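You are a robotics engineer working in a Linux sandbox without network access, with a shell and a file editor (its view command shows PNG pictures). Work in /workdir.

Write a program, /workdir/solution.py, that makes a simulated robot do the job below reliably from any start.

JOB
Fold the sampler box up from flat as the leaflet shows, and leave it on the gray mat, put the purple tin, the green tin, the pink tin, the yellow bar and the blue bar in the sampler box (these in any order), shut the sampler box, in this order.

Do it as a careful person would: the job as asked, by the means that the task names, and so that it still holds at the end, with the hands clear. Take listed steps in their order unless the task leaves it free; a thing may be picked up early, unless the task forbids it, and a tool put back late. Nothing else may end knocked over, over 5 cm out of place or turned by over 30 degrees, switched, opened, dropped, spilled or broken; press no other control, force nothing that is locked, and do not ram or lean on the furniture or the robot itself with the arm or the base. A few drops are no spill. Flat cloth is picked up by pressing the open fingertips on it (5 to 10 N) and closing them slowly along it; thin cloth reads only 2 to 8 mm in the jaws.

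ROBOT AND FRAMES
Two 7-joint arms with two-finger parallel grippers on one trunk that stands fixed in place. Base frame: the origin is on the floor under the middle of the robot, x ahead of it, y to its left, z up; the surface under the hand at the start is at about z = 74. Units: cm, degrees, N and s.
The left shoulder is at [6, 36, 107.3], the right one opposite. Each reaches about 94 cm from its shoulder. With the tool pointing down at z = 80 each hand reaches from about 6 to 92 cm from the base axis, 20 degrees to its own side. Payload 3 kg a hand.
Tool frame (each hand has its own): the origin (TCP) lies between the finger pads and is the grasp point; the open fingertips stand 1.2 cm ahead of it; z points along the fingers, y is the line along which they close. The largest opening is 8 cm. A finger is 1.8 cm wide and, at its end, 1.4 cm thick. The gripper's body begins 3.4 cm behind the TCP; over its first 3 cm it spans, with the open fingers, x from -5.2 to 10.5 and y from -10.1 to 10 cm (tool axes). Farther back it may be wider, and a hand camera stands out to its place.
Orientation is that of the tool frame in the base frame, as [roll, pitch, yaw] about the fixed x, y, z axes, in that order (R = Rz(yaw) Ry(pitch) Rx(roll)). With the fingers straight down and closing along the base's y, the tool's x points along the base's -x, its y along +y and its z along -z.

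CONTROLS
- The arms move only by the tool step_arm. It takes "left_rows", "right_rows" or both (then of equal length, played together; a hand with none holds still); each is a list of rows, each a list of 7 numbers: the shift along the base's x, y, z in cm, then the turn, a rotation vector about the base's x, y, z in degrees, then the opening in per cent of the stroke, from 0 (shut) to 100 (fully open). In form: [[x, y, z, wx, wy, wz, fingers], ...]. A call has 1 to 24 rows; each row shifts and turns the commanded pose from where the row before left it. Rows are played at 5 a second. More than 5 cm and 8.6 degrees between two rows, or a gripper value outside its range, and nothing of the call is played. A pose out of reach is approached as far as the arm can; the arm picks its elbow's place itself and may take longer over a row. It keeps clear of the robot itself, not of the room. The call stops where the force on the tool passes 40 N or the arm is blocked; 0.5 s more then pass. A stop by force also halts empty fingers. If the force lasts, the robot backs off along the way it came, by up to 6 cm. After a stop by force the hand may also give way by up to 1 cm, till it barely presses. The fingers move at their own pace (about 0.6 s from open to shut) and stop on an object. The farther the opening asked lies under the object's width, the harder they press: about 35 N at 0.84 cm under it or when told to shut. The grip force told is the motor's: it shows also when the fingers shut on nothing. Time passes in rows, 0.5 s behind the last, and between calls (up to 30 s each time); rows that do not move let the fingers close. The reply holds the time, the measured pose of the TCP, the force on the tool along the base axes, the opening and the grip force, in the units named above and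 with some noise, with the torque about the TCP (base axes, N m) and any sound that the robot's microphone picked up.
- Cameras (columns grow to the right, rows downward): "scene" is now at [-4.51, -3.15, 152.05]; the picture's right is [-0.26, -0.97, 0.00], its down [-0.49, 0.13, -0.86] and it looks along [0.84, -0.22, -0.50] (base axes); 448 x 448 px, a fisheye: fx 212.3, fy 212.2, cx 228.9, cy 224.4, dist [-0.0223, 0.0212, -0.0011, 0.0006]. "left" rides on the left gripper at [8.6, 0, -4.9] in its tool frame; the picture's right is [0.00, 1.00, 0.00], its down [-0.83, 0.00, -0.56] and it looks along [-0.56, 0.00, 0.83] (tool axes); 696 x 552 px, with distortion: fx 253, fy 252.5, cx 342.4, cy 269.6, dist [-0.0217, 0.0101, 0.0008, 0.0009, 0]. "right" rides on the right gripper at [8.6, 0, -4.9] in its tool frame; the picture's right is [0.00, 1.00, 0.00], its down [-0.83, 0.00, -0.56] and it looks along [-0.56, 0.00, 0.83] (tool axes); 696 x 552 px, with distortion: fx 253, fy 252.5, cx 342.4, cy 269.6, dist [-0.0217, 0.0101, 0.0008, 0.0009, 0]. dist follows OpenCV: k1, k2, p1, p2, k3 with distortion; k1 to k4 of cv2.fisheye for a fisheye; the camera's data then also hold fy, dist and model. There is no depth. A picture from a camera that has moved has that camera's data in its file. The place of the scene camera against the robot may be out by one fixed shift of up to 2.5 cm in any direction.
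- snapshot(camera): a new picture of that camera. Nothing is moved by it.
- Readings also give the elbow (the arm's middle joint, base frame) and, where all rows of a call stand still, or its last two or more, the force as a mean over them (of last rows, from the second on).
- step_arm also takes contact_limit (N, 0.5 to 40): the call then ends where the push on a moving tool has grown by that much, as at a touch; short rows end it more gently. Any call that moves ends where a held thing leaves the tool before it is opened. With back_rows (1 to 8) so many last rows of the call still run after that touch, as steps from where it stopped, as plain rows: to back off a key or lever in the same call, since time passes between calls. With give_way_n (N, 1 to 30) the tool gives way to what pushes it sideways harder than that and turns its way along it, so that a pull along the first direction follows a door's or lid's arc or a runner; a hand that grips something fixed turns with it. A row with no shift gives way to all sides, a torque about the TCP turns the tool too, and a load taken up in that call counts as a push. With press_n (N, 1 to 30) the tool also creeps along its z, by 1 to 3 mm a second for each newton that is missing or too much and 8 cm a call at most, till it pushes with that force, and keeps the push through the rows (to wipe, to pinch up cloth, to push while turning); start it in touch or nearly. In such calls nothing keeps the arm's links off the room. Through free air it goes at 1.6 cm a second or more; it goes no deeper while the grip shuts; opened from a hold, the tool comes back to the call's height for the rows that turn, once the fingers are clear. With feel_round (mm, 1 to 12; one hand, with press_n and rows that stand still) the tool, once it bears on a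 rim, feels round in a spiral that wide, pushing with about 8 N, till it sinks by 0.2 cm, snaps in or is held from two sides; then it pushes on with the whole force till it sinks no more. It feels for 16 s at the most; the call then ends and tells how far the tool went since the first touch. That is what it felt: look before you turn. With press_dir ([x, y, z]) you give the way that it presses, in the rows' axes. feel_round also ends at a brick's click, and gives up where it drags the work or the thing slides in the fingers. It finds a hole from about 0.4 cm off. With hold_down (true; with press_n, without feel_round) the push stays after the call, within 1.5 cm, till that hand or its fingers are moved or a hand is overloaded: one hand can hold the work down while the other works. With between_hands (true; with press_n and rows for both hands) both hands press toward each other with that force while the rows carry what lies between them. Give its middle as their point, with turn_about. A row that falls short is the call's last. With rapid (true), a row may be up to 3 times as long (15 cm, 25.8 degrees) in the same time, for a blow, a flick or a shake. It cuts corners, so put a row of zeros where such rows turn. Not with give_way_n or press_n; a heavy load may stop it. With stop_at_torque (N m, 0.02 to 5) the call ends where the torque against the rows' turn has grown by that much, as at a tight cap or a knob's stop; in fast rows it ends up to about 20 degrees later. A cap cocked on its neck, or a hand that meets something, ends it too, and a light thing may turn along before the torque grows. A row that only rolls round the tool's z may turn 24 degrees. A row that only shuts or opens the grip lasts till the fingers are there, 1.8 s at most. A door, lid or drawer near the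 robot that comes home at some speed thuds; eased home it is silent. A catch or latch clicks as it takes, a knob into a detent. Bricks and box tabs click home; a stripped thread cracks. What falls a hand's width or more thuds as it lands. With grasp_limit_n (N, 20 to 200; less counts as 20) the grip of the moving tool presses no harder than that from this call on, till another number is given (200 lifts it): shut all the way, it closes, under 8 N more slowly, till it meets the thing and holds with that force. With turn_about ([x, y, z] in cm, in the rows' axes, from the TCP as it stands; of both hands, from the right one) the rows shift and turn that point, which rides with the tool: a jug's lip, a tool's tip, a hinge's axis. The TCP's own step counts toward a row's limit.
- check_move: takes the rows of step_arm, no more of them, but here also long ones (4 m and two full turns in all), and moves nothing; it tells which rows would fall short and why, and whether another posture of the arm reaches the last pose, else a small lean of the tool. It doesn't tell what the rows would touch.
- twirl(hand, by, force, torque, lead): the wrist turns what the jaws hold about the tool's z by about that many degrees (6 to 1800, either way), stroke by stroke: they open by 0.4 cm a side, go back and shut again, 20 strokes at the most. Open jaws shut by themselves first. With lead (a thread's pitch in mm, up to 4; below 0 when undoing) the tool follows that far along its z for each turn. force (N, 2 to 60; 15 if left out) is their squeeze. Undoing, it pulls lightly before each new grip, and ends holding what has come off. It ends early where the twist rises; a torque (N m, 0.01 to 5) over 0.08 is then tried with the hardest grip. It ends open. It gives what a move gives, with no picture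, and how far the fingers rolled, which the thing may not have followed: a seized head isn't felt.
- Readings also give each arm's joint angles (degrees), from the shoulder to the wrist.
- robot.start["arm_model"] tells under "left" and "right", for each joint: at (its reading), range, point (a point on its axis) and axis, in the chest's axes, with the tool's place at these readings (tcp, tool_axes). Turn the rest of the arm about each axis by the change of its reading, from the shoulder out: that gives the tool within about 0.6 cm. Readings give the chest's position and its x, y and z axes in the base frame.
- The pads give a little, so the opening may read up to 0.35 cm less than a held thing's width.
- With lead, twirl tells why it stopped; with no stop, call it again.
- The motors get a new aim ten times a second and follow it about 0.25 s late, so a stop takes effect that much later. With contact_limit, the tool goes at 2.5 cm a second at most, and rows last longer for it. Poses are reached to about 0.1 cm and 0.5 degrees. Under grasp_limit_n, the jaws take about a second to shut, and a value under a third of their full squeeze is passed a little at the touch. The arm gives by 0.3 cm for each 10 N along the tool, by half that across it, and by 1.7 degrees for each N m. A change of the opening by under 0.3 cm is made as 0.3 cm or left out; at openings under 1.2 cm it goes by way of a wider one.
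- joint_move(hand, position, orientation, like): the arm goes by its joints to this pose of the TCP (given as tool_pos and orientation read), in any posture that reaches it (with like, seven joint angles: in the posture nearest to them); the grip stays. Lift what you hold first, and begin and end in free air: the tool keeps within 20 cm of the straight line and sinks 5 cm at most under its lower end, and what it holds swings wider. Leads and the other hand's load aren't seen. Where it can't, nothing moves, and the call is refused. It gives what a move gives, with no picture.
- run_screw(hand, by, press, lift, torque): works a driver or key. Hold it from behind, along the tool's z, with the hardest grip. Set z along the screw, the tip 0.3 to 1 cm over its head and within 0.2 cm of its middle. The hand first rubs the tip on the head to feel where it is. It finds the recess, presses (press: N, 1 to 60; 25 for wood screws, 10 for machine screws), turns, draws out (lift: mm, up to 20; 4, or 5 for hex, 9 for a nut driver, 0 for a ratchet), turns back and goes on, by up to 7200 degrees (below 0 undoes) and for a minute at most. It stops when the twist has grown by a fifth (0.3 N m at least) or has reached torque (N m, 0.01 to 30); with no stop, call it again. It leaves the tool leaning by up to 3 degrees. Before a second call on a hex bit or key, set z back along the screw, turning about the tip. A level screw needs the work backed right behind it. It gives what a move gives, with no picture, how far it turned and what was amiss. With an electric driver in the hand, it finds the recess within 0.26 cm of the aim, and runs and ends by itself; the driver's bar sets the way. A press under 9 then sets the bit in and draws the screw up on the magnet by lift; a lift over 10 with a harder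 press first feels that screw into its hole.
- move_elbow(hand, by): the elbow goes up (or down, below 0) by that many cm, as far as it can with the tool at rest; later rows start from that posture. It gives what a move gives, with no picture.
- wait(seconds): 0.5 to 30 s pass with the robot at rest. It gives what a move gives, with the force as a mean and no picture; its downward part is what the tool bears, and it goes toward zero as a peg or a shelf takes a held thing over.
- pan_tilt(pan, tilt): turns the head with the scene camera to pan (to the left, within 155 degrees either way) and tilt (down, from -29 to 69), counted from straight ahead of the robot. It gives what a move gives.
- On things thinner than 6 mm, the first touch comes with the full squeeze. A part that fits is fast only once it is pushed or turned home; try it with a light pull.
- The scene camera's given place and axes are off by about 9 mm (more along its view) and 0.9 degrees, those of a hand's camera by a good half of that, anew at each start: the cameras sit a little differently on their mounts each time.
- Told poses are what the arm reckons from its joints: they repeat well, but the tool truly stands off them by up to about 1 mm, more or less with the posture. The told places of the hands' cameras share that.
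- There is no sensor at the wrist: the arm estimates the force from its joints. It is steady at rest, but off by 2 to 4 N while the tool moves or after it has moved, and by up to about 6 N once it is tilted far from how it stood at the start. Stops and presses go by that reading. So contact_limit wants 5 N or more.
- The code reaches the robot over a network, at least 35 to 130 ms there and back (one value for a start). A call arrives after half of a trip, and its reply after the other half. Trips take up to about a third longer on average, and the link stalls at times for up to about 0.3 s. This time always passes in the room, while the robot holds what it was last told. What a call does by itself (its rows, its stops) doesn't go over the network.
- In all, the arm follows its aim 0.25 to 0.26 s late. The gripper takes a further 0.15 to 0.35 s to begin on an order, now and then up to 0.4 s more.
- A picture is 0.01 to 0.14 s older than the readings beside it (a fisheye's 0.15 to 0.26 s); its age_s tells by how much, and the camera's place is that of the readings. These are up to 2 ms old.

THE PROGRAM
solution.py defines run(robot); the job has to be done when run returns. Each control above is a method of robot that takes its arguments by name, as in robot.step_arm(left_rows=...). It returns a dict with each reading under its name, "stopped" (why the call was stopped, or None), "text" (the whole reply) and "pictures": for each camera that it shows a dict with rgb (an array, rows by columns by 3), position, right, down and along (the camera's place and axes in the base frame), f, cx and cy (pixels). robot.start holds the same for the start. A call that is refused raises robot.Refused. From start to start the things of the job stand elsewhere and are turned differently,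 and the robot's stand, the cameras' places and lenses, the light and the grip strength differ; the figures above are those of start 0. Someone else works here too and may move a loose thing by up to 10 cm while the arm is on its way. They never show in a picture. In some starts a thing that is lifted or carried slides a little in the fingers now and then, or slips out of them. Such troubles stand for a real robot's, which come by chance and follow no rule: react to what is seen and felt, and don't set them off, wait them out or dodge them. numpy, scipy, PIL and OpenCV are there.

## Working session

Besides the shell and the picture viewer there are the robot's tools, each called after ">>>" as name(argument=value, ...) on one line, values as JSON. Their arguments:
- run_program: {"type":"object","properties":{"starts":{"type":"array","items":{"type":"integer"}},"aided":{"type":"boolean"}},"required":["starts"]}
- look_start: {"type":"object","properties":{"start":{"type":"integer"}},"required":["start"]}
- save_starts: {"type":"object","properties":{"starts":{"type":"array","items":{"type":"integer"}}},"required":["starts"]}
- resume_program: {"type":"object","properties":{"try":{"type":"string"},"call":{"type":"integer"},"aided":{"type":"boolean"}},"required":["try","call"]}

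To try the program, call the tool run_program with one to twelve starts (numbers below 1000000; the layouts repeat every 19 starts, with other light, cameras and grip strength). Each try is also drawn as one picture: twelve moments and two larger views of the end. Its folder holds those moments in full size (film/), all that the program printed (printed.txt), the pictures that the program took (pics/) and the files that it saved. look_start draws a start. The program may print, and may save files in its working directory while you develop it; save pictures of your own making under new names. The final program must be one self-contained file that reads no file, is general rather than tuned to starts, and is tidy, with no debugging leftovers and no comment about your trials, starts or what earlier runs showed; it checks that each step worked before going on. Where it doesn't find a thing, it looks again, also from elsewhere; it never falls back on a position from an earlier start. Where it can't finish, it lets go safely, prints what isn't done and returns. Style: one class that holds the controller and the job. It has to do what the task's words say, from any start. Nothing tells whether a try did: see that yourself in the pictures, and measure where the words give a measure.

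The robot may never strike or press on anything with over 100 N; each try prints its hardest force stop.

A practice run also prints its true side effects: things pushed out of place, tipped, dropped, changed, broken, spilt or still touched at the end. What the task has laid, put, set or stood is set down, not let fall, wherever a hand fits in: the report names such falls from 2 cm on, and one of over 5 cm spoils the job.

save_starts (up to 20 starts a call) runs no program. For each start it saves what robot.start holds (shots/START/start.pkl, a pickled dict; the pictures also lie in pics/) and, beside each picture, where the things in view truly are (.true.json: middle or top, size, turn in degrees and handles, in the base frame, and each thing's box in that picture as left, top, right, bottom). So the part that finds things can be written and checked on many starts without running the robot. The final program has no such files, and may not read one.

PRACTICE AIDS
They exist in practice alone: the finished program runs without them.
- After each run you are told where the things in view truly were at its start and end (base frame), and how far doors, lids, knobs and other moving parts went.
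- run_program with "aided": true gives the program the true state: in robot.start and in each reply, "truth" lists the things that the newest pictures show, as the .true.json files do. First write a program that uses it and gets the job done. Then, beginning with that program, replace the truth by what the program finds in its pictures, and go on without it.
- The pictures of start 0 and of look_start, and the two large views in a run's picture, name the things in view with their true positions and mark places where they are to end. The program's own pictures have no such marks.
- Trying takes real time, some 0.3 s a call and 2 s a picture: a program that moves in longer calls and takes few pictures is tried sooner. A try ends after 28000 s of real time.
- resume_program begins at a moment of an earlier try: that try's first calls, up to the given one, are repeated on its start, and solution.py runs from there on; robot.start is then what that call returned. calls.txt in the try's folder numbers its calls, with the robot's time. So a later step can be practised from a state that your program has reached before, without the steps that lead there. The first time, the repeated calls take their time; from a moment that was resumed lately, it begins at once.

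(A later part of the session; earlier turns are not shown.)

```bash
cd /workdir && cat src/a_head.py src/model.py src/b_motion.py
```

```text
"""Folds the sampler box up from flat, packs the tins and bars into it and shuts it.

The box's frame has its origin under the middle of the base, on the mat. Y points to the lid, X to the side that
is turned toward the robot. Lengths are in cm, angles in degrees.
"""
import re
from itertools import combinations_with_replacement, product
from operator import itemgetter

import cv2
import numpy as np
from scipy import ndimage
from scipy.optimize import least_squares
from scipy.spatial.transform import Rotation

HANDS = ('left', 'right')
UP = np.array([0.0, 0.0, 1.0])
TO_LID = np.array([0.0, 1.0, 0.0])

# The hand: fingertips ahead of the TCP, a finger's thickness, the middle of each wrist's range of turn.
TIP, FINGER = 1.2, 1.4
CAMERA_OUT, STIFFNESS = 8.6, 24.0
SHOULDER, REACH = {'left': (6, 36), 'right': (6, -36)}, 76.0
WRIST_MIDDLE = {'left': 5.0, 'right': 75.0}

# Joint angles of the right arm with its elbow outward, which keeps its wrist away from the left one.
ELBOW_OUT = [-28.0, 31.0, 42.0, 142.0, -20.0, 12.0, -62.0]

# The mat: its height and half its depth and width.
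MAT_Z, MAT_HALF = 74.04, np.array([19.5, 44.5])

# The blank: hinges from the middle of the base, and widths of the panels.
CARD, HINGE_Z = 0.25, 0.125
SIDE_X, EAR_Y, WALL_Y, WING_X = 9.13, 7.27, 7.56, 8.72
WALL, WALL_TOP, INNER, LID, FLAP = 5.25, 0.57, 5.4, 14.25, 4.4
RIM_Z = HINGE_Z + WALL

# Where along the front wall the left hand works it, and the angles to which the folds spring back.
ROLL_X = 5.8
REST = {'side': 80, 'ear': 97, 'wing': 95, 'flap': 61}


def sin(degrees):
    return np.sin(np.radians(degrees))


def cos(degrees):
    return np.cos(np.radians(degrees))


def wrap(degrees, about=0.0):
    return (degrees - about + 180.0) % 360.0 - 180.0 + about


def turn(axis, degrees=1.0):
    return Rotation.from_rotvec(np.radians(degrees) * np.asarray(axis, float)).as_matrix()


def blank_panels():
    """For each panel: the one it hangs on, a point of its hinge, the way from there out, and its outline when flat."""
    def mirrored(half):
        return half + [(-x, y) for x, y in half[::-1]]

    top, inner = -WALL_Y - WALL, -WALL_Y - WALL - WALL_TOP
    tab, foot = inner - INNER, inner - INNER + 0.22
    lid, flap = WALL_Y + WALL, WALL_Y + WALL + LID
    panels = {
        'base': (None, (0, 0), (0, 1), mirrored([(SIDE_X, -WALL_Y), (SIDE_X, WALL_Y)])),
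        'front': ('base', (0, -WALL_Y), (0, -1), mirrored([(9.22, -WALL_Y), (9.22, top)])),
        'top': ('front', (0, top), (0, -1), mirrored([(8.86, top), (8.86, inner)])),
        'inner': ('top', (0, inner), (0, -1), mirrored([(8.86, inner), (8.59, foot), (6.7, foot), (6.55, tab),
                                                         (3.25, tab), (3.1, foot)])),
        'back': ('base', (0, WALL_Y), (0, 1), mirrored([(9.22, WALL_Y), (9.22, lid)])),
        'lid': ('back', (0, lid), (0, 1), mirrored([(WING_X, lid), (WING_X, flap)])),
        'flap': ('lid', (0, flap), (0, 1), mirrored([(8.21, flap), (7.04, flap + FLAP)]))}
    for side, name in ((1, 'near'), (-1, 'far')):
        rim = SIDE_X + WALL
        panels[name + ' side'] = ('base', (SIDE_X * side, 0), (side, 0),
                                  [(x * side, y) for x, y in ((SIDE_X, -EAR_Y), (rim, -EAR_Y), (rim, EAR_Y), (SIDE_X, EAR_Y))])
        wing = [(0, 0.65), (0.8, 0.8), (1.8, 1.45), (3.08, 2.9), (4.43, 5.45), (4.43, 11.95), (0, 13.65)]
        panels[name + ' wing'] = ('lid', (WING_X * side, 0), (side, 0), [((WING_X + u) * side, lid + s) for u, s in wing])
        ear = [(9.4, EAR_Y), (rim - 0.17, EAR_Y), (rim - 0.17, 11.35), (13.12, 13.23), (9.4, 13.23)]
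        for end, place in ((1, ' back ear'), (-1, ' front ear')):
            panels[name + place] = (name + ' side', (0, EAR_Y * end), (0, end), [(x * side, y * end) for x, y in ear])
    return panels


def outline_marks():
    """Points along the panels' outlines when flat, each with its panel and its ways along the edge and outward."""
    marks = []
    for index, (*_, outline) in enumerate(PANELS.values()):
        corners = np.array(outline, np.float32)
        sense = np.sign(cv2.contourArea(corners, oriented=True))
        for start, end in zip(corners, np.roll(corners, -1, 0)):
            length = np.linalg.norm(end - start)
            x, y = (end - start) / length
            marks += [(index, (*(start + s * np.array([x, y])), 0), (x, y, 0), (sense * y, -sense * x, 0))
                      for s in np.arange(0.4, length - 0.3, 0.5)]
    return [np.array(column) for column in zip(*marks)]


def panel_chart():
    """The flat blank drawn at 20 pixels a cm around the pixel (700, 700), each panel in its number; -1 is beside it."""
    chart = np.full((1400, 1400), -1, np.int16)
    for index, (*_, outline) in enumerate(PANELS.values()):
        cv2.fillPoly(chart, [np.int32(np.round(np.array(outline) * 20 + 700))], index)
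    return chart


PANELS = blank_panels()
HINGES = list(PANELS)[1:]
MARK_PANEL, MARK_PLACE, MARK_ALONG, MARK_OUT = outline_marks()
CHART = panel_chart()

# Angles at which the front wall, its top and its inner wall, and the back wall, the lid and its flap may come to rest.
ROLL = (0, 0, 0), (15, 0, 15), (35, 15, 20), (35, 55, 20), (35, 55, 52), (52, 55, 52), (90, 85, 93)
LID_POSES = *product((32, 55, 78), (0, 20, 40), (62,)), (85, 65, 62), (88, 91, 89)

# The tins and bars: the width in the jaws, and points of the coloured part, from the item's middle.
WIDTH = {'bar': 3.6, 'tin': 4.2}
SHAPE = {'bar': np.array([(x, y, z) + 0.17 * axis * np.sign((x, y, z)) for axis in np.eye(3)
                          for x, y, z in product(np.linspace(-2.43, 2.43, 4), (-1.63, 0, 1.63), (-0.73, 0.73))]),
         'tin': np.array([(r * cos(a), r * sin(a), z) for a in range(0, 360, 10) for r, z in ((2.13, 0), (2.13, 0.75), (2, 0.9))]),
         'underside': np.array([(2 * cos(a), 2 * sin(a), 0.9) for a in range(0, 360, 10)])}

# Roll, pitch and yaw near which an item lies: flat, or in any way after a fall.
FLAT = {'bar': [(0, 0, 0), (0, 0, 90)], 'tin': [(0, 0, 0)]}
FALLEN = {'bar': FLAT['bar'] + [(90, 0, 0), (90, 0, 90), (0, 90, 0), (0, 90, 90)],
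          'tin': FLAT['tin'] + [(90, 0, yaw) for yaw in range(0, 360, 90)]}
WAYS = np.array([(cos(a), sin(a)) for a in range(0, 360, 12)]).T

# Their colours: the hue, how far it may be off, and the least saturation.
COLOUR = {'yellow bar': (53, 13, 0.3), 'blue bar': (206, 26, 0.2), 'purple tin': (268, 28, 0.15),
          'green tin': (125, 35, 0.15), 'pink tin': (335, 28, 0.15)}

# Where each goes in the box, in the order of packing, and how the hand faces there so that its fingers have room.
SLOTS = {'green tin': (3.3, 4.2, -90), 'pink tin': (-3.3, 4.2, -90), 'yellow bar': (5.3, -1.7, 0),
         'blue bar': (-5.3, -1.7, 0), 'purple tin': (0, -1.2, 0)}

# Points along the faces of the folded box's walls.
WALLS = np.array([point for part in np.linspace(-1, 1, 37) for face in (0, 1) for point in (
    (9 * part, -6.85 - 0.85 * face, 0), (9 * part, 7 + 0.4 * face, 0), (9 + 0.3 * face, 7.4 * part, 0), (-9 - 0.3 * face, 7.4 * part, 0))])

# The table's top in cells of half a cm.
CELL = 0.5
TABLE = np.stack(np.meshgrid(np.arange(15, 105, CELL), np.arange(-80, 70, CELL), [MAT_Z], indexing='ij'), -1)[:, :, 0]

# What is fitted to the pictures besides the hinges' angles: the box's pose and how each camera sits on its mount.
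POSE = {'x': 1.0, 'y': 1.0, 'yaw': 2.0}
MOUNTS = {hand: [f'{hand} {kind} {axis}' for kind in ('shift', 'tilt') for axis in 'xyz'] for hand in HANDS}
class BoxPacker:
    def __init__(self, robot):
        self.robot = robot
        self.now = robot.start
        self.jaw = {hand: self.now[hand + '_finger_gap'] for hand in HANDS}
        self.aim = {}
        self.step = self.trouble = self.load = self.lost = None
        self.mat = None
        self.white, self.locked, self.clicked = {}, (), False
        self.packed, self.fallen = set(), set()
        self.state = {'x': 0.0, 'y': 0.0, 'yaw': 180.0, **dict.fromkeys(HINGES + MOUNTS['left'] + MOUNTS['right'], 0.0)}

    @property
    def origin(self):
        return np.array([self.state['x'], self.state['y'], MAT_Z])

    @property
    def axes(self):
        return turn(UP, self.state['yaw'])

    # ------------------------------------------------------------------ motion

    def pose(self, hand):
        return (np.array(self.now[hand + '_tool_pos'], float),
                Rotation.from_euler('xyz', self.now[hand + '_orientation'], degrees=True).as_matrix())

    def local(self, place):
        """A place of the base frame in the box's frame."""
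        return (place - self.origin) @ self.axes

    def tips(self, hand):
        place, turned = self.pose(hand)
        return self.local(place + TIP * turned[:, 2])

    def at(self, point, facing, lean=0.0, edge=None, **more):
        """A stop of a path, with the fingertips at a point of the box's frame.

        The camera's side of the hand faces `facing`, and the hand leans toward the lid by `lean`. With `edge`, a
        direction, the point is where the outer edge of the fingertip on that side goes.
        """
        turned = turn([-lean, 0, 0]) @ turn(UP, facing) @ np.diag([1.0, -1.0, -1.0])
        place = np.asarray(point, float) - TIP * turned[:, 2]
        if edge is not None:
            place -= turned[:, 1] * np.sign(turned[:, 1] @ edge) * (FINGER + more.get('gap', 0.0) / 2)
        return dict(place=self.origin + self.axes @ place, turned=self.axes @ turned, **more)

    def by(self, x, y, z, **more):
        """A stop that lies a shift along the box's axes from the one before."""
        return dict(by=self.axes @ [x, y, z], **more)

    def poses(self, hand, path):
        """The poses and openings, one for each row, that lead through the stops of a path."""
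        def split(matrix):
            yaw = wrap(np.degrees(np.arctan2(-matrix[0, 1], matrix[1, 1])), WRIST_MIDDLE[hand])
            return yaw, turn(UP, -yaw) @ matrix

        poses = [(*self.aim[hand], self.jaw[hand])]
        for stop in path:
            place, turned, gap = poses[-1]
            shift, new_gap = stop.get('place', place) + stop.get('by', 0.0) - place, stop.get('gap', gap)
            (yaw, lean), (new_yaw, new_lean) = split(turned), split(stop.get('turned', turned))
            tilt = Rotation.from_matrix(new_lean @ lean.T).as_rotvec(degrees=True)
            count = int(np.ceil(max(np.linalg.norm(shift) / stop.get('step', 4.0), stop.get('rows', 1),
                                    np.hypot(new_yaw - yaw, np.linalg.norm(tilt)) / 8.0) - 1e-6))
            poses += [(place + shift * part, turn(UP, yaw + (new_yaw - yaw) * part) @ turn(tilt, part) @ lean,
                       gap + (new_gap - gap) * part if stop.get('ramp') else new_gap)
                      for part in np.arange(1, count + 1) / count]
        return poses[1:]

    def row(self, hand, place, turned, gap):
        shift, twist = place - self.aim[hand][0], Rotation.from_matrix(turned @ self.aim[hand][1].T).as_rotvec(degrees=True)
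        part = 1 / max(1.0, np.linalg.norm(shift) / 4.9, np.linalg.norm(twist) / 8.5)
        self.aim[hand], self.jaw[hand] = (self.aim[hand][0] + shift * part, turn(twist, part) @ self.aim[hand][1]), gap
        return [*map(float, shift * part), *map(float, twist * part), float(np.clip(gap / 8 * 100, 0, 100))]

    def play(self, rows, options):
        self.now = self.robot.step_arm(**rows, **options)
        self.clicked |= 'click' in self.now['text']

    def try_move(self, left=None, right=None, onward=False, **options):
        """Moves one hand or both along their paths and tells whether they got through.

        A path starts from the measured pose, or with `onward` from the last aim of a hand that is pushed off it.
        Card that slides off a finger counts as a lost load and ends a call; the path then goes on.
        """
        paths = {hand: path for hand, path in zip(HANDS, (left, right)) if path}
        self.aim.update({hand: self.pose(hand) for hand in paths if not onward or hand not in self.aim})
        plans = {hand: self.poses(hand, path) for hand, path in paths.items()}
        count, done = max(map(len, plans.values())), 0
        while done < count:
            part = range(done, min(done + 24, count))
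            self.play({hand + '_rows': [self.row(hand, *plan[min(i, len(plan) - 1)]) for i in part]
                       for hand, plan in plans.items()}, options)
            stop = self.now['stopped'] or ''
            if stop or 'out of reach' in self.now['text']:
                self.aim = {hand: self.pose(hand) for hand in plans}
                if 'left the tool' not in stop or self.load:
                    return False
                done += max(int(re.search(r'row (\d+)', stop).group(1)) - 1, 0)
            else:
                done = part.stop
        return True

    def move(self, left=None, right=None, **options):
        if not self.try_move(left, right, **options):
            raise RuntimeError(self.now['stopped'] or 'a pose is out of reach')

    def go(self, hand, path, **options):
        self.move(**{hand: path}, **options)

    def swing(self, hand, stop, posture):
        """Goes to a stop in free air by the joints, and ends in the posture nearest to the given one."""
        orientation = Rotation.from_matrix(stop['turned']).as_euler('xyz', degrees=True)
        self.now = self.robot.joint_move(hand=hand, position=stop['place'].tolist(), orientation=orientation.tolist(), like=posture)
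        if self.now['stopped']:
            raise RuntimeError(self.now['stopped'])

    def wait(self, seconds):
        self.now = self.robot.wait(seconds=seconds)

    def press(self, hand, force):
        """Bears down on what is just under the hand; the push stays until the hand is moved."""
        for _ in range(5):
            missing = force - self.now[hand + '_contact_force'][2]
            if missing < 3:
                return
            self.go(hand, [dict(by=-UP * missing / STIFFNESS, step=0.3)], onward=True)
        raise RuntimeError('there is nothing to bear on')

    def brace(self, hand, way):
        """A hand that bears down also pushes sideways; this turns that push along a way of the box's frame."""
        way = self.axes @ way
        self.go(hand, [dict(by=way * np.clip((6 + way @ self.now[hand + '_contact_force']) / STIFFNESS, 0, 0.6), step=0.2)], onward=True)

    def rise(self, height, *hands):
        """Lifts the hands straight up till their fingertips are at least that high."""
        self.move(**{hand: [dict(by=UP * max(height - self.tips(hand)[2], 0), step=2.5)] for hand in hands or HANDS})

    def lift_elbows(self):
        """Rows let an elbow drift outward, where the wall is; this brings it back over its arm."""
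        for hand, outward in zip(HANDS, (1, -1)):
            arm, elbow = (np.subtract(self.now[hand + part][:2], SHOULDER[hand]) for part in ('_tool_pos', '_elbow'))
            if outward * (arm[0] * elbow[1] - arm[1] * elbow[0]) > 8 * np.linalg.norm(arm):
                self.now = self.robot.move_elbow(hand=hand, by=20)
```

```bash
cd /workdir && cat src/d_steps.py src/f_job.py
```

```text
    # ------------------------------------------------------------------ folding

    def slide_box(self, x, y):
        """Drags the box under the right hand's fingertips to a place, its lid to the right, unless it is there."""
        def error():
            return np.array([x, y, MAT_Z]) - self.origin, wrap(180 - self.state['yaw'])

        shift, twist = error()
        if np.linalg.norm(shift) < 2.2 and abs(twist) < 6:
            return
        grip = 17 if self.state['near side'] > 20 else 11.5
        self.move(left=[self.at((0, -14, 20), -90, gap=8)], right=[self.at((0, grip, 10), 0, gap=8)])
        self.look()
        self.go('right', [self.at((0, grip, 1.3), 0, step=2), self.at((0, grip, 0.45), 0, step=0.4)])
        for _ in range(5):
            shift, twist = error()
            if np.linalg.norm(shift) < 0.8 and abs(twist) < 2.5:
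                break
            (place, turned), more = self.pose('right'), 1.25 * twist + np.clip(twist, -3, 3)
            goal = self.origin + shift + turn(UP, twist) @ (place - self.origin)
            path = [dict(rows=2), dict(place=goal, turned=turn(UP, more) @ turned, step=1.0, rows=max(3, abs(more) / 2.5))]
            self.try_move(right=path, press_n=8, press_dir=[0, 0, -1])
            self.state = self.find_box([self.view('left')])
            self.look('left')
        self.rise(10, 'right')

    def pin(self, hand, y, **other):
        """Holds the blank down with open fingertips."""
        self.move(**{hand: [self.at((0, y, 10), 0, gap=8)]}, **other)
        self.look()
        self.go(hand, [self.at((0, y, 1.4), 0, step=2.5), self.at((0, y, 0.55), 0, step=0.5)])
        self.press(hand, 23)

    def lift_edge(self, hand, name, hinge, out, width, facing, first, arc):
        """Raises a flat panel by its cut edge with the back of a finger, and follows `arc` under it.

        Unless the edge stands up already, the hand feels for the card's height, and a short first stroke sets the
        crease, so that the finger then gets under it.
        """
        def at(reach, z, **more):
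            return self.at(hinge + out * reach + UP * (z + floor), facing, edge=-out, gap=0, **more)

        def start(z):
            return [at(width + 0.6, z, step=0.25), at(width + 0.1, z, step=0.25), at(width - 0.6, z, step=0.35)]

        floor, flat = 0.0, self.state[name] < 25
        self.go(hand, [at(width - 2.4, 8)])
        self.look(hand)
        if flat:
            self.go(hand, [at(width - 2.4, 2, step=2), at(width - 2.4, 0.7, step=0.7)])
            self.go(hand, [at(width - 2.4, -0.1, step=0.2), dict(rows=1)])
            floor = self.tips(hand)[2] - CARD
            self.go(hand, [at(width - 2.4, 0.8), at(width + 0.7, 0.8), at(width + 0.7, 0.55)], onward=True)
            self.note('floor %.3f' % floor)
            stroke = [at(width * cos(a) - 0.6, 0.1 + width * sin(a), step=0.33 if a < 15 else 0.5)
                      for a in np.arange(10, first + 1, 9.5)]
            self.go(hand, start(0.1) + stroke + [at(width + 0.7, width * sin(first), step=0.9), at(width + 0.7, 0.55, step=1)])
            self.note('one')
        else:
            self.go(hand, [at(width + 0.7, 8), at(width + 0.7, 2, step=2), at(width + 0.7, 0.55, step=0.7)])
        self.go(hand, start(0.16 if flat and first < 40 else 0.35) + [at(reach, z, step=0.55) for reach, z in arc], contact_limit=16)
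        self.note('two')

    def fold(self, hand, name, hinge, out, width, facing, end, hold, lean=0):
        """Raises a flat panel and bends it on to the angle `end`, from which it springs back."""
        hinge, out = np.array([*hinge, 0.0]), np.array([*out, 0.0])

        def at(angle, **more):
            radius = width - 1.1
            point = (hinge + out * (radius * cos(angle) + 0.15 * sin(angle))
                     + UP * (HINGE_Z + radius * sin(angle) - 0.15 * cos(angle)))
            return self.at(point, facing, lean * np.clip((angle - 84) / 50, 0, 1), edge=-out, **more)

        self.brace('left' if hand == 'right' else 'right', out)
        self.lift_edge(hand, name, hinge, out, width, facing, 29,
                       [(width * cos(a) - 0.5, width * sin(a) - 0.45) for a in (20, 32, 44, 56, 68)])
        self.go(hand, [at(a) for a in np.linspace(84, end - 12, 6)] + [at(end, step=0.25)])
        self.note('end')
        if hold:
            self.wait(hold)
        self.go(hand, [at(a) for a in np.linspace(end - 18, 55, 6)] + [dict(by=UP * 6)])

    def fold_side(self, side):
        """The hand whose shoulder is farther off folds the near side, the other one the far side."""
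        hand, holder, end = ('left', 'right', -1) if side > 0 else ('right', 'left', 1)
        self.pin(holder, -11.5 * end, **{hand: [self.at((13.4 * side, 5.5 * end, 10), 90 * end, gap=0)]})
        self.fold(hand, 'near side' if side > 0 else 'far side', (SIDE_X * side, 5.5 * end), (side, 0), WALL, 90 * end, 146, 4)
        self.rise(10)

    def fold_ear(self, side, end):
        """One hand clamps the side while the other sweeps its ear in and squeezes it against the side."""
        hand, holder = ('right', 'left') if end > 0 else ('left', 'right')

        def clamp(x, z, **more):
            return self.at((side * x, -5 * end, z), -90 * end, -20 * end, **more)

        def at(x, y, z=3.15, **more):
            return self.at((side * x, end * y, z), 90 * end, 12 * end, **more)

        def sweep(angle, z=3.15, **more):
            return at(SIDE_X - 3.9 * sin(angle) + 3.2, EAR_Y + 3.9 * cos(angle), z, **more)

        self.swing('right', sweep(-38, 12) if hand == 'right' else clamp(9.7, 12), ELBOW_OUT)
        self.move(**{holder: [clamp(9.7, 9, gap=4)], hand: [sweep(-38, 9, gap=5)]})
        self.look()
        self.go(holder, [clamp(9.7, 8), clamp(9.7, 3, step=1.7)])
        self.go(holder, [clamp(9.5, 3, gap=0, rows=5), clamp(9.3, 3, rows=2)], grasp_limit_n=20)
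        self.look(hand)
        self.go(hand, [sweep(-38, 8), sweep(-38, step=1.7)] + [sweep(a) for a in range(-20, 121, 14)])
        self.go(hand, [at(SIDE_X - 0.2, 3.9, rows=2), at(SIDE_X - 0.21, 3.9, gap=0.65, ramp=True, rows=6), dict(rows=5)])
        self.note('pinch')
        self.go(hand, [at(SIDE_X - 0.2, 3.9, gap=5, ramp=True, rows=4), *map(sweep, (120, 100, 80, 65)), sweep(65, 9, step=2)])
        self.go(holder, [dict(gap=3, rows=4), dict(by=UP * 6, step=2)])

    def front_edge(self, y, z, lean, toward, gap=0.7, **more):
        """The left fingers' edge toward the lid (1) or away from it (-1), at a place counted from the front wall's hinge."""
        return self.at((ROLL_X, y - WALL_Y, z), 0, -lean, edge=toward * TO_LID, gap=gap, **more)

    def front_pads(self, inner, outer, z, lean=0, **more):
        """The left pads at two places counted from the front wall's hinge; the lean turns them about the outer one."""
        half = (inner - outer) / 2
        return self.at((ROLL_X, outer + half * cos(lean) - WALL_Y, z + half * sin(lean)), 0, -lean, gap=2 * half, ramp=True, **more)

    def hold_lid(self):
        self.go('right', [self.at((0, 16, 1.3), 90, 15, step=2), self.at((0, 16, 0.7), 90, 15, step=0.4)])
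        self.press('right', 15)

    def roll_front(self):
        if self.state['top'] < 35:
            self.crease_front()
        else:
            self.catch_front()
        self.latch_front()

    def crease_front(self):
        """Raises the front wall while the right hand keeps the sides upright, creases its top and gets astride of it."""
        edge, pads, knee = self.front_edge, self.front_pads, WALL + WALL_TOP / 2
        self.swing('right', self.at((0, 6.8, 12), 90, 12), ELBOW_OUT)
        self.move(left=[self.at((ROLL_X, -18, 10), 0, gap=0)], right=[self.at((0, 6.8, 10), 90, 12, gap=0)])
        self.look()
        self.go('right', [self.at((0, 6.8, 2.4), 90, 12, step=2), self.at((0, 6.8, 1.5), 90, 12, step=0.4)])
        self.press('right', 20)
        self.lift_edge('left', 'front', np.array([ROLL_X, -WALL_Y - knee, 0]), -TO_LID, INNER + WALL_TOP / 2, 0, 48,
                       [(10.55 * cos(a) - knee, 10.55 * sin(a) - 0.85) for a in (15, 30, 45, 60)])
        self.look('left', front=42, top=17, inner=19)
        self.go('left', [edge(-2.5, 9.05, 10, 1, step=0.7), edge(0.5, 9.25, 22, 1, step=0.7), edge(2.6, 8.95, 35, 1, step=0.7)])
        self.note('up')
        self.go('left', [edge(0.6, 6.7, 35, -1, step=0.25), edge(0.8, 5.8, 35, -1, step=0.25)])
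        self.note('on')
        self.go('right', [dict(by=UP * 1.5, step=0.5), self.at((0, 16, 5), 90, 15, gap=8, step=2)])
        self.go('left', [edge(0.85, 5.2, 35, -1, step=0.2), edge(0.85, 4.6, 35, -1, step=0.2)], onward=True)
        self.note('creased')
        self.hold_lid()
        self.go('left', [edge(0.9, 6.2, 35, -1, step=0.3), pads(3.6, 2.9, 6.4, step=0.5), pads(3.9, -3.7, 6.3, rows=6)], onward=True)
        self.note('astride')
        self.go('left', [pads(3.9, -3.5, 5.0, step=0.4), pads(3.8, -2.4, 3.9, step=0.4)], onward=True, contact_limit=22)

    def catch_front(self):
        """Gets astride of a front wall that has sprung back: one finger sets it upright, the other comes down on the inner wall."""
        pads = self.front_pads
        self.move(left=[pads(1.5, -6.5, 10, 35)], right=[self.at((0, 16, 10), 90, 15, gap=8)])
        self.look()
        self.hold_lid()
        arc = [pads(7.85 - r * cos(a), -0.15 - r * cos(a), r * sin(a), 35, step=0.6) for a, r in ((33, 4.5), (50, 4.4), (65, 4.3), (78, 4.3))]
        self.go('left', [pads(1.5, -6.5, 5, 35, step=2), pads(2.5, -5.5, 2.5, 35, step=1)] + arc)
        self.note('caught')
        self.go('left', [pads(4.3, -1, 4.3, 35, rows=4), pads(3.7, -1, 3.9, rows=12)], contact_limit=22)
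        self.note('over')

    def latch_front(self):
        """Rolls the inner wall down over the ears, pinches its tabs over their slots, and pushes them home with the palm.

        The wall's top has to rise while the tabs scrape along the floor, so the palm stays off it for the first pinch.
        """
        pads = self.front_pads
        self.go('left', [pads(*stop, step=0.4) for stop in ((3.3, -1.1, 2.9), (2.8, -0.5, 1.9), (2.5, -0.3, 1.2))],
                onward=True, contact_limit=22, grasp_limit_n=200)
        self.note('in')
        self.go('right', [dict(by=UP * 3, step=0.6)], onward=True)
        self.clicked = False
        for z in (1.55, 1.55, 1.8, 1.8):
            self.go('left', [pads(2.5, -0.3, z, step=0.3), pads(1.1, -0.15, z, rows=5), dict(rows=2)], onward=True, grasp_limit_n=200)
            self.go('left', [dict(gap=0, rows=6)], onward=True, grasp_limit_n=20)
            self.note('pads')
            if self.now['left_finger_gap'] > 0.95:
                continue
            self.go('left', [pads(1.1, -0.15, z), dict(rows=3), pads(1.1, -0.15, 0.85, step=0.2)], onward=True)
            self.go('left', [dict(gap=0, rows=6)])
            self.note('shut')
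            for _ in range(10):
                if self.clicked or self.now['left_contact_force'][2] > 34:
                    break
                self.go('left', [dict(by=-UP * 0.2, rows=2)], onward=True)
            self.note('down')
            self.go('left', [pads(0.6, 0, 1.0, step=0.4), pads(1.6, -0.9, 1.0, rows=5)], onward=True)
            if self.clicked:
                self.press('left', 27)
                self.note('seat')
                return self.rise(10)
        raise RuntimeError('the front wall did not click home')

    def fold_lid_part(self, side, end, hold):
        """Folds a wing of the lid, or with side 0 its flap, while the left hand holds the lid down."""
        def holder(z, y=14.8, **more):
            return self.at((-1.7 * side or -2, y + (side == 0), z + 0.5), 90, -35, **more)

        edge_y = WALL_Y + WALL + LID
        hinge, out, facing = ((WING_X * side, 23.6), (side, 0), 90) if side else ((5.5, edge_y), (0, 1), 0)
        self.move(left=[holder(9, 6, gap=8)], right=[dict(rows=2), self.at((*np.add(hinge, 3.4 * np.array(out)), 9), facing, gap=0)])
        self.look('right')
        self.go('left', [holder(7.5, 12), holder(1.4, step=2.5), holder(0.55, step=0.5)])
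        self.press('left', 23)
        self.fold('right', ('flap', 'near wing', 'far wing')[side], hinge, out, FLAP, facing, end, hold, lean=0 if side else 30)
        self.move(left=[holder(7.5, 12, step=2.5), holder(11, 0)], right=[dict(by=UP * 3)])

    def under_lid(self, back, reach=2.5, **more):
        """The right fingertips under the lid's far edge, with the back wall and the lid in line at that angle."""
        far = (WALL + LID + 0.1) * np.array([cos(back), sin(back)]) + 0.15 * np.array([sin(back), -cos(back)])
        way = max(back, 45)
        y, z = far + [WALL_Y, HINGE_Z] - reach * np.array([cos(way), sin(way)]) + [0.64, -0.64]
        return self.at((0, y, z), 90, 45, **more)

    def raise_back(self):
        """Tilts the box by its front wall to get a finger under the lid, and raises the back wall with it."""
        def roll(tilt, z=1.45, **more):
            return self.at((0, -7.3 + 0.4 * (cos(tilt) - 1) - z * sin(tilt), 0.4 * sin(tilt) + z * cos(tilt)), 0, -tilt, **more)

        self.move(left=[roll(0, 10, gap=4)], right=[self.at((0, 31, 10), 90, 20, gap=2)])
        self.look()
        self.move(left=[roll(0, 8), roll(0, step=2)], right=[self.at((0, 32, 9), 90, 45), self.at((0, 32, 5), 90, 45)])
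        self.go('left', [dict(gap=0, rows=7)], grasp_limit_n=25)
        self.go('left', [roll(tilt) for tilt in (4, 8, 12, 16)])
        self.go('right', [self.under_lid(23, step=1.5)])
        self.go('left', [roll(tilt) for tilt in (12, 8, 4, 0)])
        self.press('left', 15)
        self.go('right', [self.under_lid(a, 2.5 - 0.7 * a / 90) for a in np.linspace(28, 98, 14)])
        self.note('back')
        self.go('right', [self.under_lid(a) for a in np.linspace(90, 34, 7)] + [self.by(0, 4, -1)])
        self.go('left', [dict(gap=4, rows=4), dict(by=UP * 9, step=2)])

    # ------------------------------------------------------------------ shutting

    def shut_lid(self):
        """The right hand brings the lid over and then backs the box, while the left one tucks the flap in."""
        pivot = np.array([WALL_Y, RIM_Z])

        def hold(y, z, **more):
            return self.at((0, y - 4.5 * cos(20), z - 4 * sin(20)), 0, -20, **more)

        def on_lid(angle, reach, **more):
            lift = CARD / 2 + 0.9 * abs(sin(angle - 45))
            y, z = pivot + reach * np.array([-sin(angle), cos(angle)]) + lift * np.array([cos(angle), sin(angle)])
            return self.at((0, y, z), 90, 45, **more)

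        def astride(angle, flap, gap=3.5, above=0.0, **more):
            along, normal = np.array([-sin(angle), cos(angle)]), np.array([cos(angle), sin(angle)])
            jaws, outside = np.array([cos(20), sin(20)]), along * sin(flap) + normal * cos(flap)
            inset = (CARD / 2 * (cos(flap) - 1) - 3.5 * jaws @ outside) / sin(flap)
            y, z = pivot + (LID - inset) * along + CARD / 2 * normal - jaws * gap / 2 + above * np.array([-jaws[1], jaws[0]])
            return self.at((0, y, z), 0, -20, gap=gap, ramp=True, **more)

        def behind(y, z, **more):
            return self.at((0, y + 0.74, z - 0.52), 90, 35, **more)

        slope = self.state['back'] + 0.73 * self.state['lid']
        if slope < 85:
            self.move(left=[hold(-7.3, 11, gap=8)], right=[self.under_lid(slope - 6, -2, gap=0)])
            self.look()
            slope = self.state['back'] + 0.73 * self.state['lid'] - 3
            self.move(left=[hold(-7.3, 6.8, step=2), hold(-7.3, 5.85, step=0.4)],
                      right=[self.under_lid(slope - 2, -1), self.under_lid(slope + 1, step=1.5)], grasp_limit_n=200)
            self.press('left', 10)
            self.go('right', [self.under_lid(a, 2.0) for a in np.arange(92, slope + 3, -6.5)[::-1]]
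                    + [on_lid(a, 12.6) for a in (12, 18, 24, 29)])
            self.note('29')
            self.go('left', [dict(by=UP, step=0.7), hold(-13, 7.5, step=2), hold(-15, 16, gap=3.5)])
        else:
            self.move(left=[hold(-15, 16, gap=3.5)], right=[on_lid(-35, 12.6, gap=0)], grasp_limit_n=200)
            self.look()
            self.go('right', [on_lid(a, 12.6) for a in range(-27, 30, 7)])
        self.go('right', [on_lid(36, 12.6), on_lid(43, 12.3), on_lid(50, 11.8), on_lid(56, 11), on_lid(56, 6, step=1.2)])
        self.look('left', back=90, lid=55)
        self.go('left', [astride(56, 80, above=6), astride(56, 80, above=2), astride(60, 78, step=1)])
        self.note('taken')
        self.go('right', [self.by(0, 3, 0, step=1.5), behind(10, 7, gap=8), behind(9, 4.8, step=1.5), behind(7.7, 4.8, step=0.5)])
        self.go('left', [astride(64, 88, rows=3), astride(65, 106, rows=4), dict(rows=2)])
        self.go('left', [astride(72, 104, rows=3), astride(77, 101, rows=3)], contact_limit=12)
        self.note('77')
        self.go('left', [astride(79, 100, 8, rows=8)])
        self.go('left', [astride(a, 179 - a, 8, rows=2) for a in (83, 87, 89.5)], contact_limit=12)
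        self.note('down')
        self.wait(4)
        self.go('left', [dict(by=UP * 8, step=1)])
        self.go('right', [self.by(0, 2, 0, step=0.5), dict(by=UP * 10)])

    # ------------------------------------------------------------------ the job

    def retreat(self):
        """Takes the hands off the box, back the way they point, and lifts them clear. A held item stays held."""
        if self.load and not self.holds():
            self.load, self.lost = None, self.pose('left')[0][:2]
        paths = {}
        for hand in HANDS:
            gap = 0 if self.load and hand == 'left' else min(self.now[hand + '_finger_gap'] + 1.2, 8)
            back = -self.pose(hand)[1][:, 2] * np.clip(12 - self.tips(hand)[2], 0, 7)
            paths[hand] = [dict(by=UP * 0.2), dict(gap=gap, rows=4), dict(by=back, step=1)]
        self.try_move(**paths)
        self.rise(14)

    def safely(self, action):
        """What the action gives; where it goes wrong, the hands back off and it gives None."""
        try:
            return action()
        except (RuntimeError, self.robot.Refused) as trouble:
            print(f'{self.step}: {trouble}')
            self.trouble = True
            self.retreat()

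    def check(self, question):
        for _ in range(3):
            answer = self.safely(question)
            if answer is not None:
                return answer
        raise RuntimeError('it cannot be checked')

    def attempt(self, step, action, done, tries=6):
        """Does a step and checks it, and tries again where it went wrong."""
        self.step = step
        for _ in range(tries):
            self.trouble = False
            self.safely(action)
            if self.check(done):
                return
        raise RuntimeError(f'it did not work in {tries} tries')

    def bent(self, hinge):
        rest = REST[hinge.split()[-1]]
        self.review([{hinge: angle} for angle in np.linspace(0, rest, 5)])
        return self.state[hinge] > 0.84 * rest

    def posed(self, hinges, *options):
        """Whether the hinges are best explained by the last of the options."""
        self.review([dict(zip(hinges, option)) for option in options])
        return all(abs(self.state[hinge] - angle) < 18 for hinge, angle in zip(hinges, options[-1]))

    def latched(self):
        """A front wall that has clicked home locks itself, the sides and their front ears upright."""
        self.posed(('front', 'top', 'inner'), *ROLL)
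        if self.clicked and self.state['front'] > 78 and self.state['top'] + self.state['inner'] > 155:
            self.locked = 'front', 'top', 'inner', 'near side', 'far side', 'near front ear', 'far front ear'
            self.state.update(dict.fromkeys(self.locked, 90.0))
        return bool(self.locked)

    def fold_up(self):
        """The box lies near the robot while the hands work beyond it, and farther out while they work on this side."""
        near, out = self.mat[0] - 7, np.clip(58.5, self.mat[0] - 6, self.mat[0] + 3)
        steps = [('near side', near, self.fold_side, 1), ('far side', near, self.fold_side, -1),
                 ('far front ear', near, self.fold_ear, -1, -1), ('far back ear', near, self.fold_ear, -1, 1),
                 ('near front ear', out, self.fold_ear, 1, -1), ('near back ear', out, self.fold_ear, 1, 1),
                 ('front', out, self.roll_front),
                 ('near wing', out, self.fold_lid_part, 1, 170, 2), ('far wing', out, self.fold_lid_part, -1, 170, 2),
                 ('flap', out, self.fold_lid_part, 0, 125, 0)]
        for hinge, x, action, *how in steps:
            self.attempt(f'fold the {hinge}', lambda: (self.slide_box(x, self.mat[1] - 3), action(*how)),
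                         lambda: self.latched() if hinge == 'front' else self.bent(hinge))
        self.attempt('raise the back wall', self.raise_back, lambda: self.posed(('back', 'lid'), (0, 0), (15, 0), (36, 0)))

    def stow(self, name):
        """An item that has slipped from the fingers is taken up again, wherever it has fallen."""
        def done():
            if self.trouble:
                self.fallen.add(name)
                self.review()
            return not self.load and self.lost is None and not self.astray(name)

        self.attempt(f'pack the {name}', lambda: self.pack(name), done, 12)
        self.packed.add(name)

    def work(self):
        self.step = 'find the blank'
        if not any(self.safely(self.calibrate) for _ in range(3)):
            raise RuntimeError('the pictures do not agree on where it is')
        self.fold_up()
        for name in SLOTS:
            self.stow(name)
        self.step = 'check the contents'
        for name in self.check(lambda: self.astray(*SLOTS)):
            self.stow(name)
        self.attempt('shut the lid', self.shut_lid, lambda: self.posed(('back', 'lid', 'flap'), *LID_POSES))

    def do_job(self):
        try:
            self.work()
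            print('The box is folded, packed and shut.')
        except (RuntimeError, self.robot.Refused) as trouble:
            print(f'Not done: "{self.step}" and the steps after it ({trouble}).')
            self.let_go()

    def let_go(self):
        """Puts a held item back where it was taken and clears the hands."""
        try:
            self.retreat()
            if self.load:
                place, turned = self.load['source']
                self.go('left', [dict(place=place + UP * 10, turned=turned), dict(place=place + UP * 3, step=2)])
                self.set_down([dict(place=place, step=0.5)])
        except (RuntimeError, self.robot.Refused) as trouble:
            print(f'The hands are not clear ({trouble}).')


def run(robot):
    BoxPacker(robot).do_job()
```

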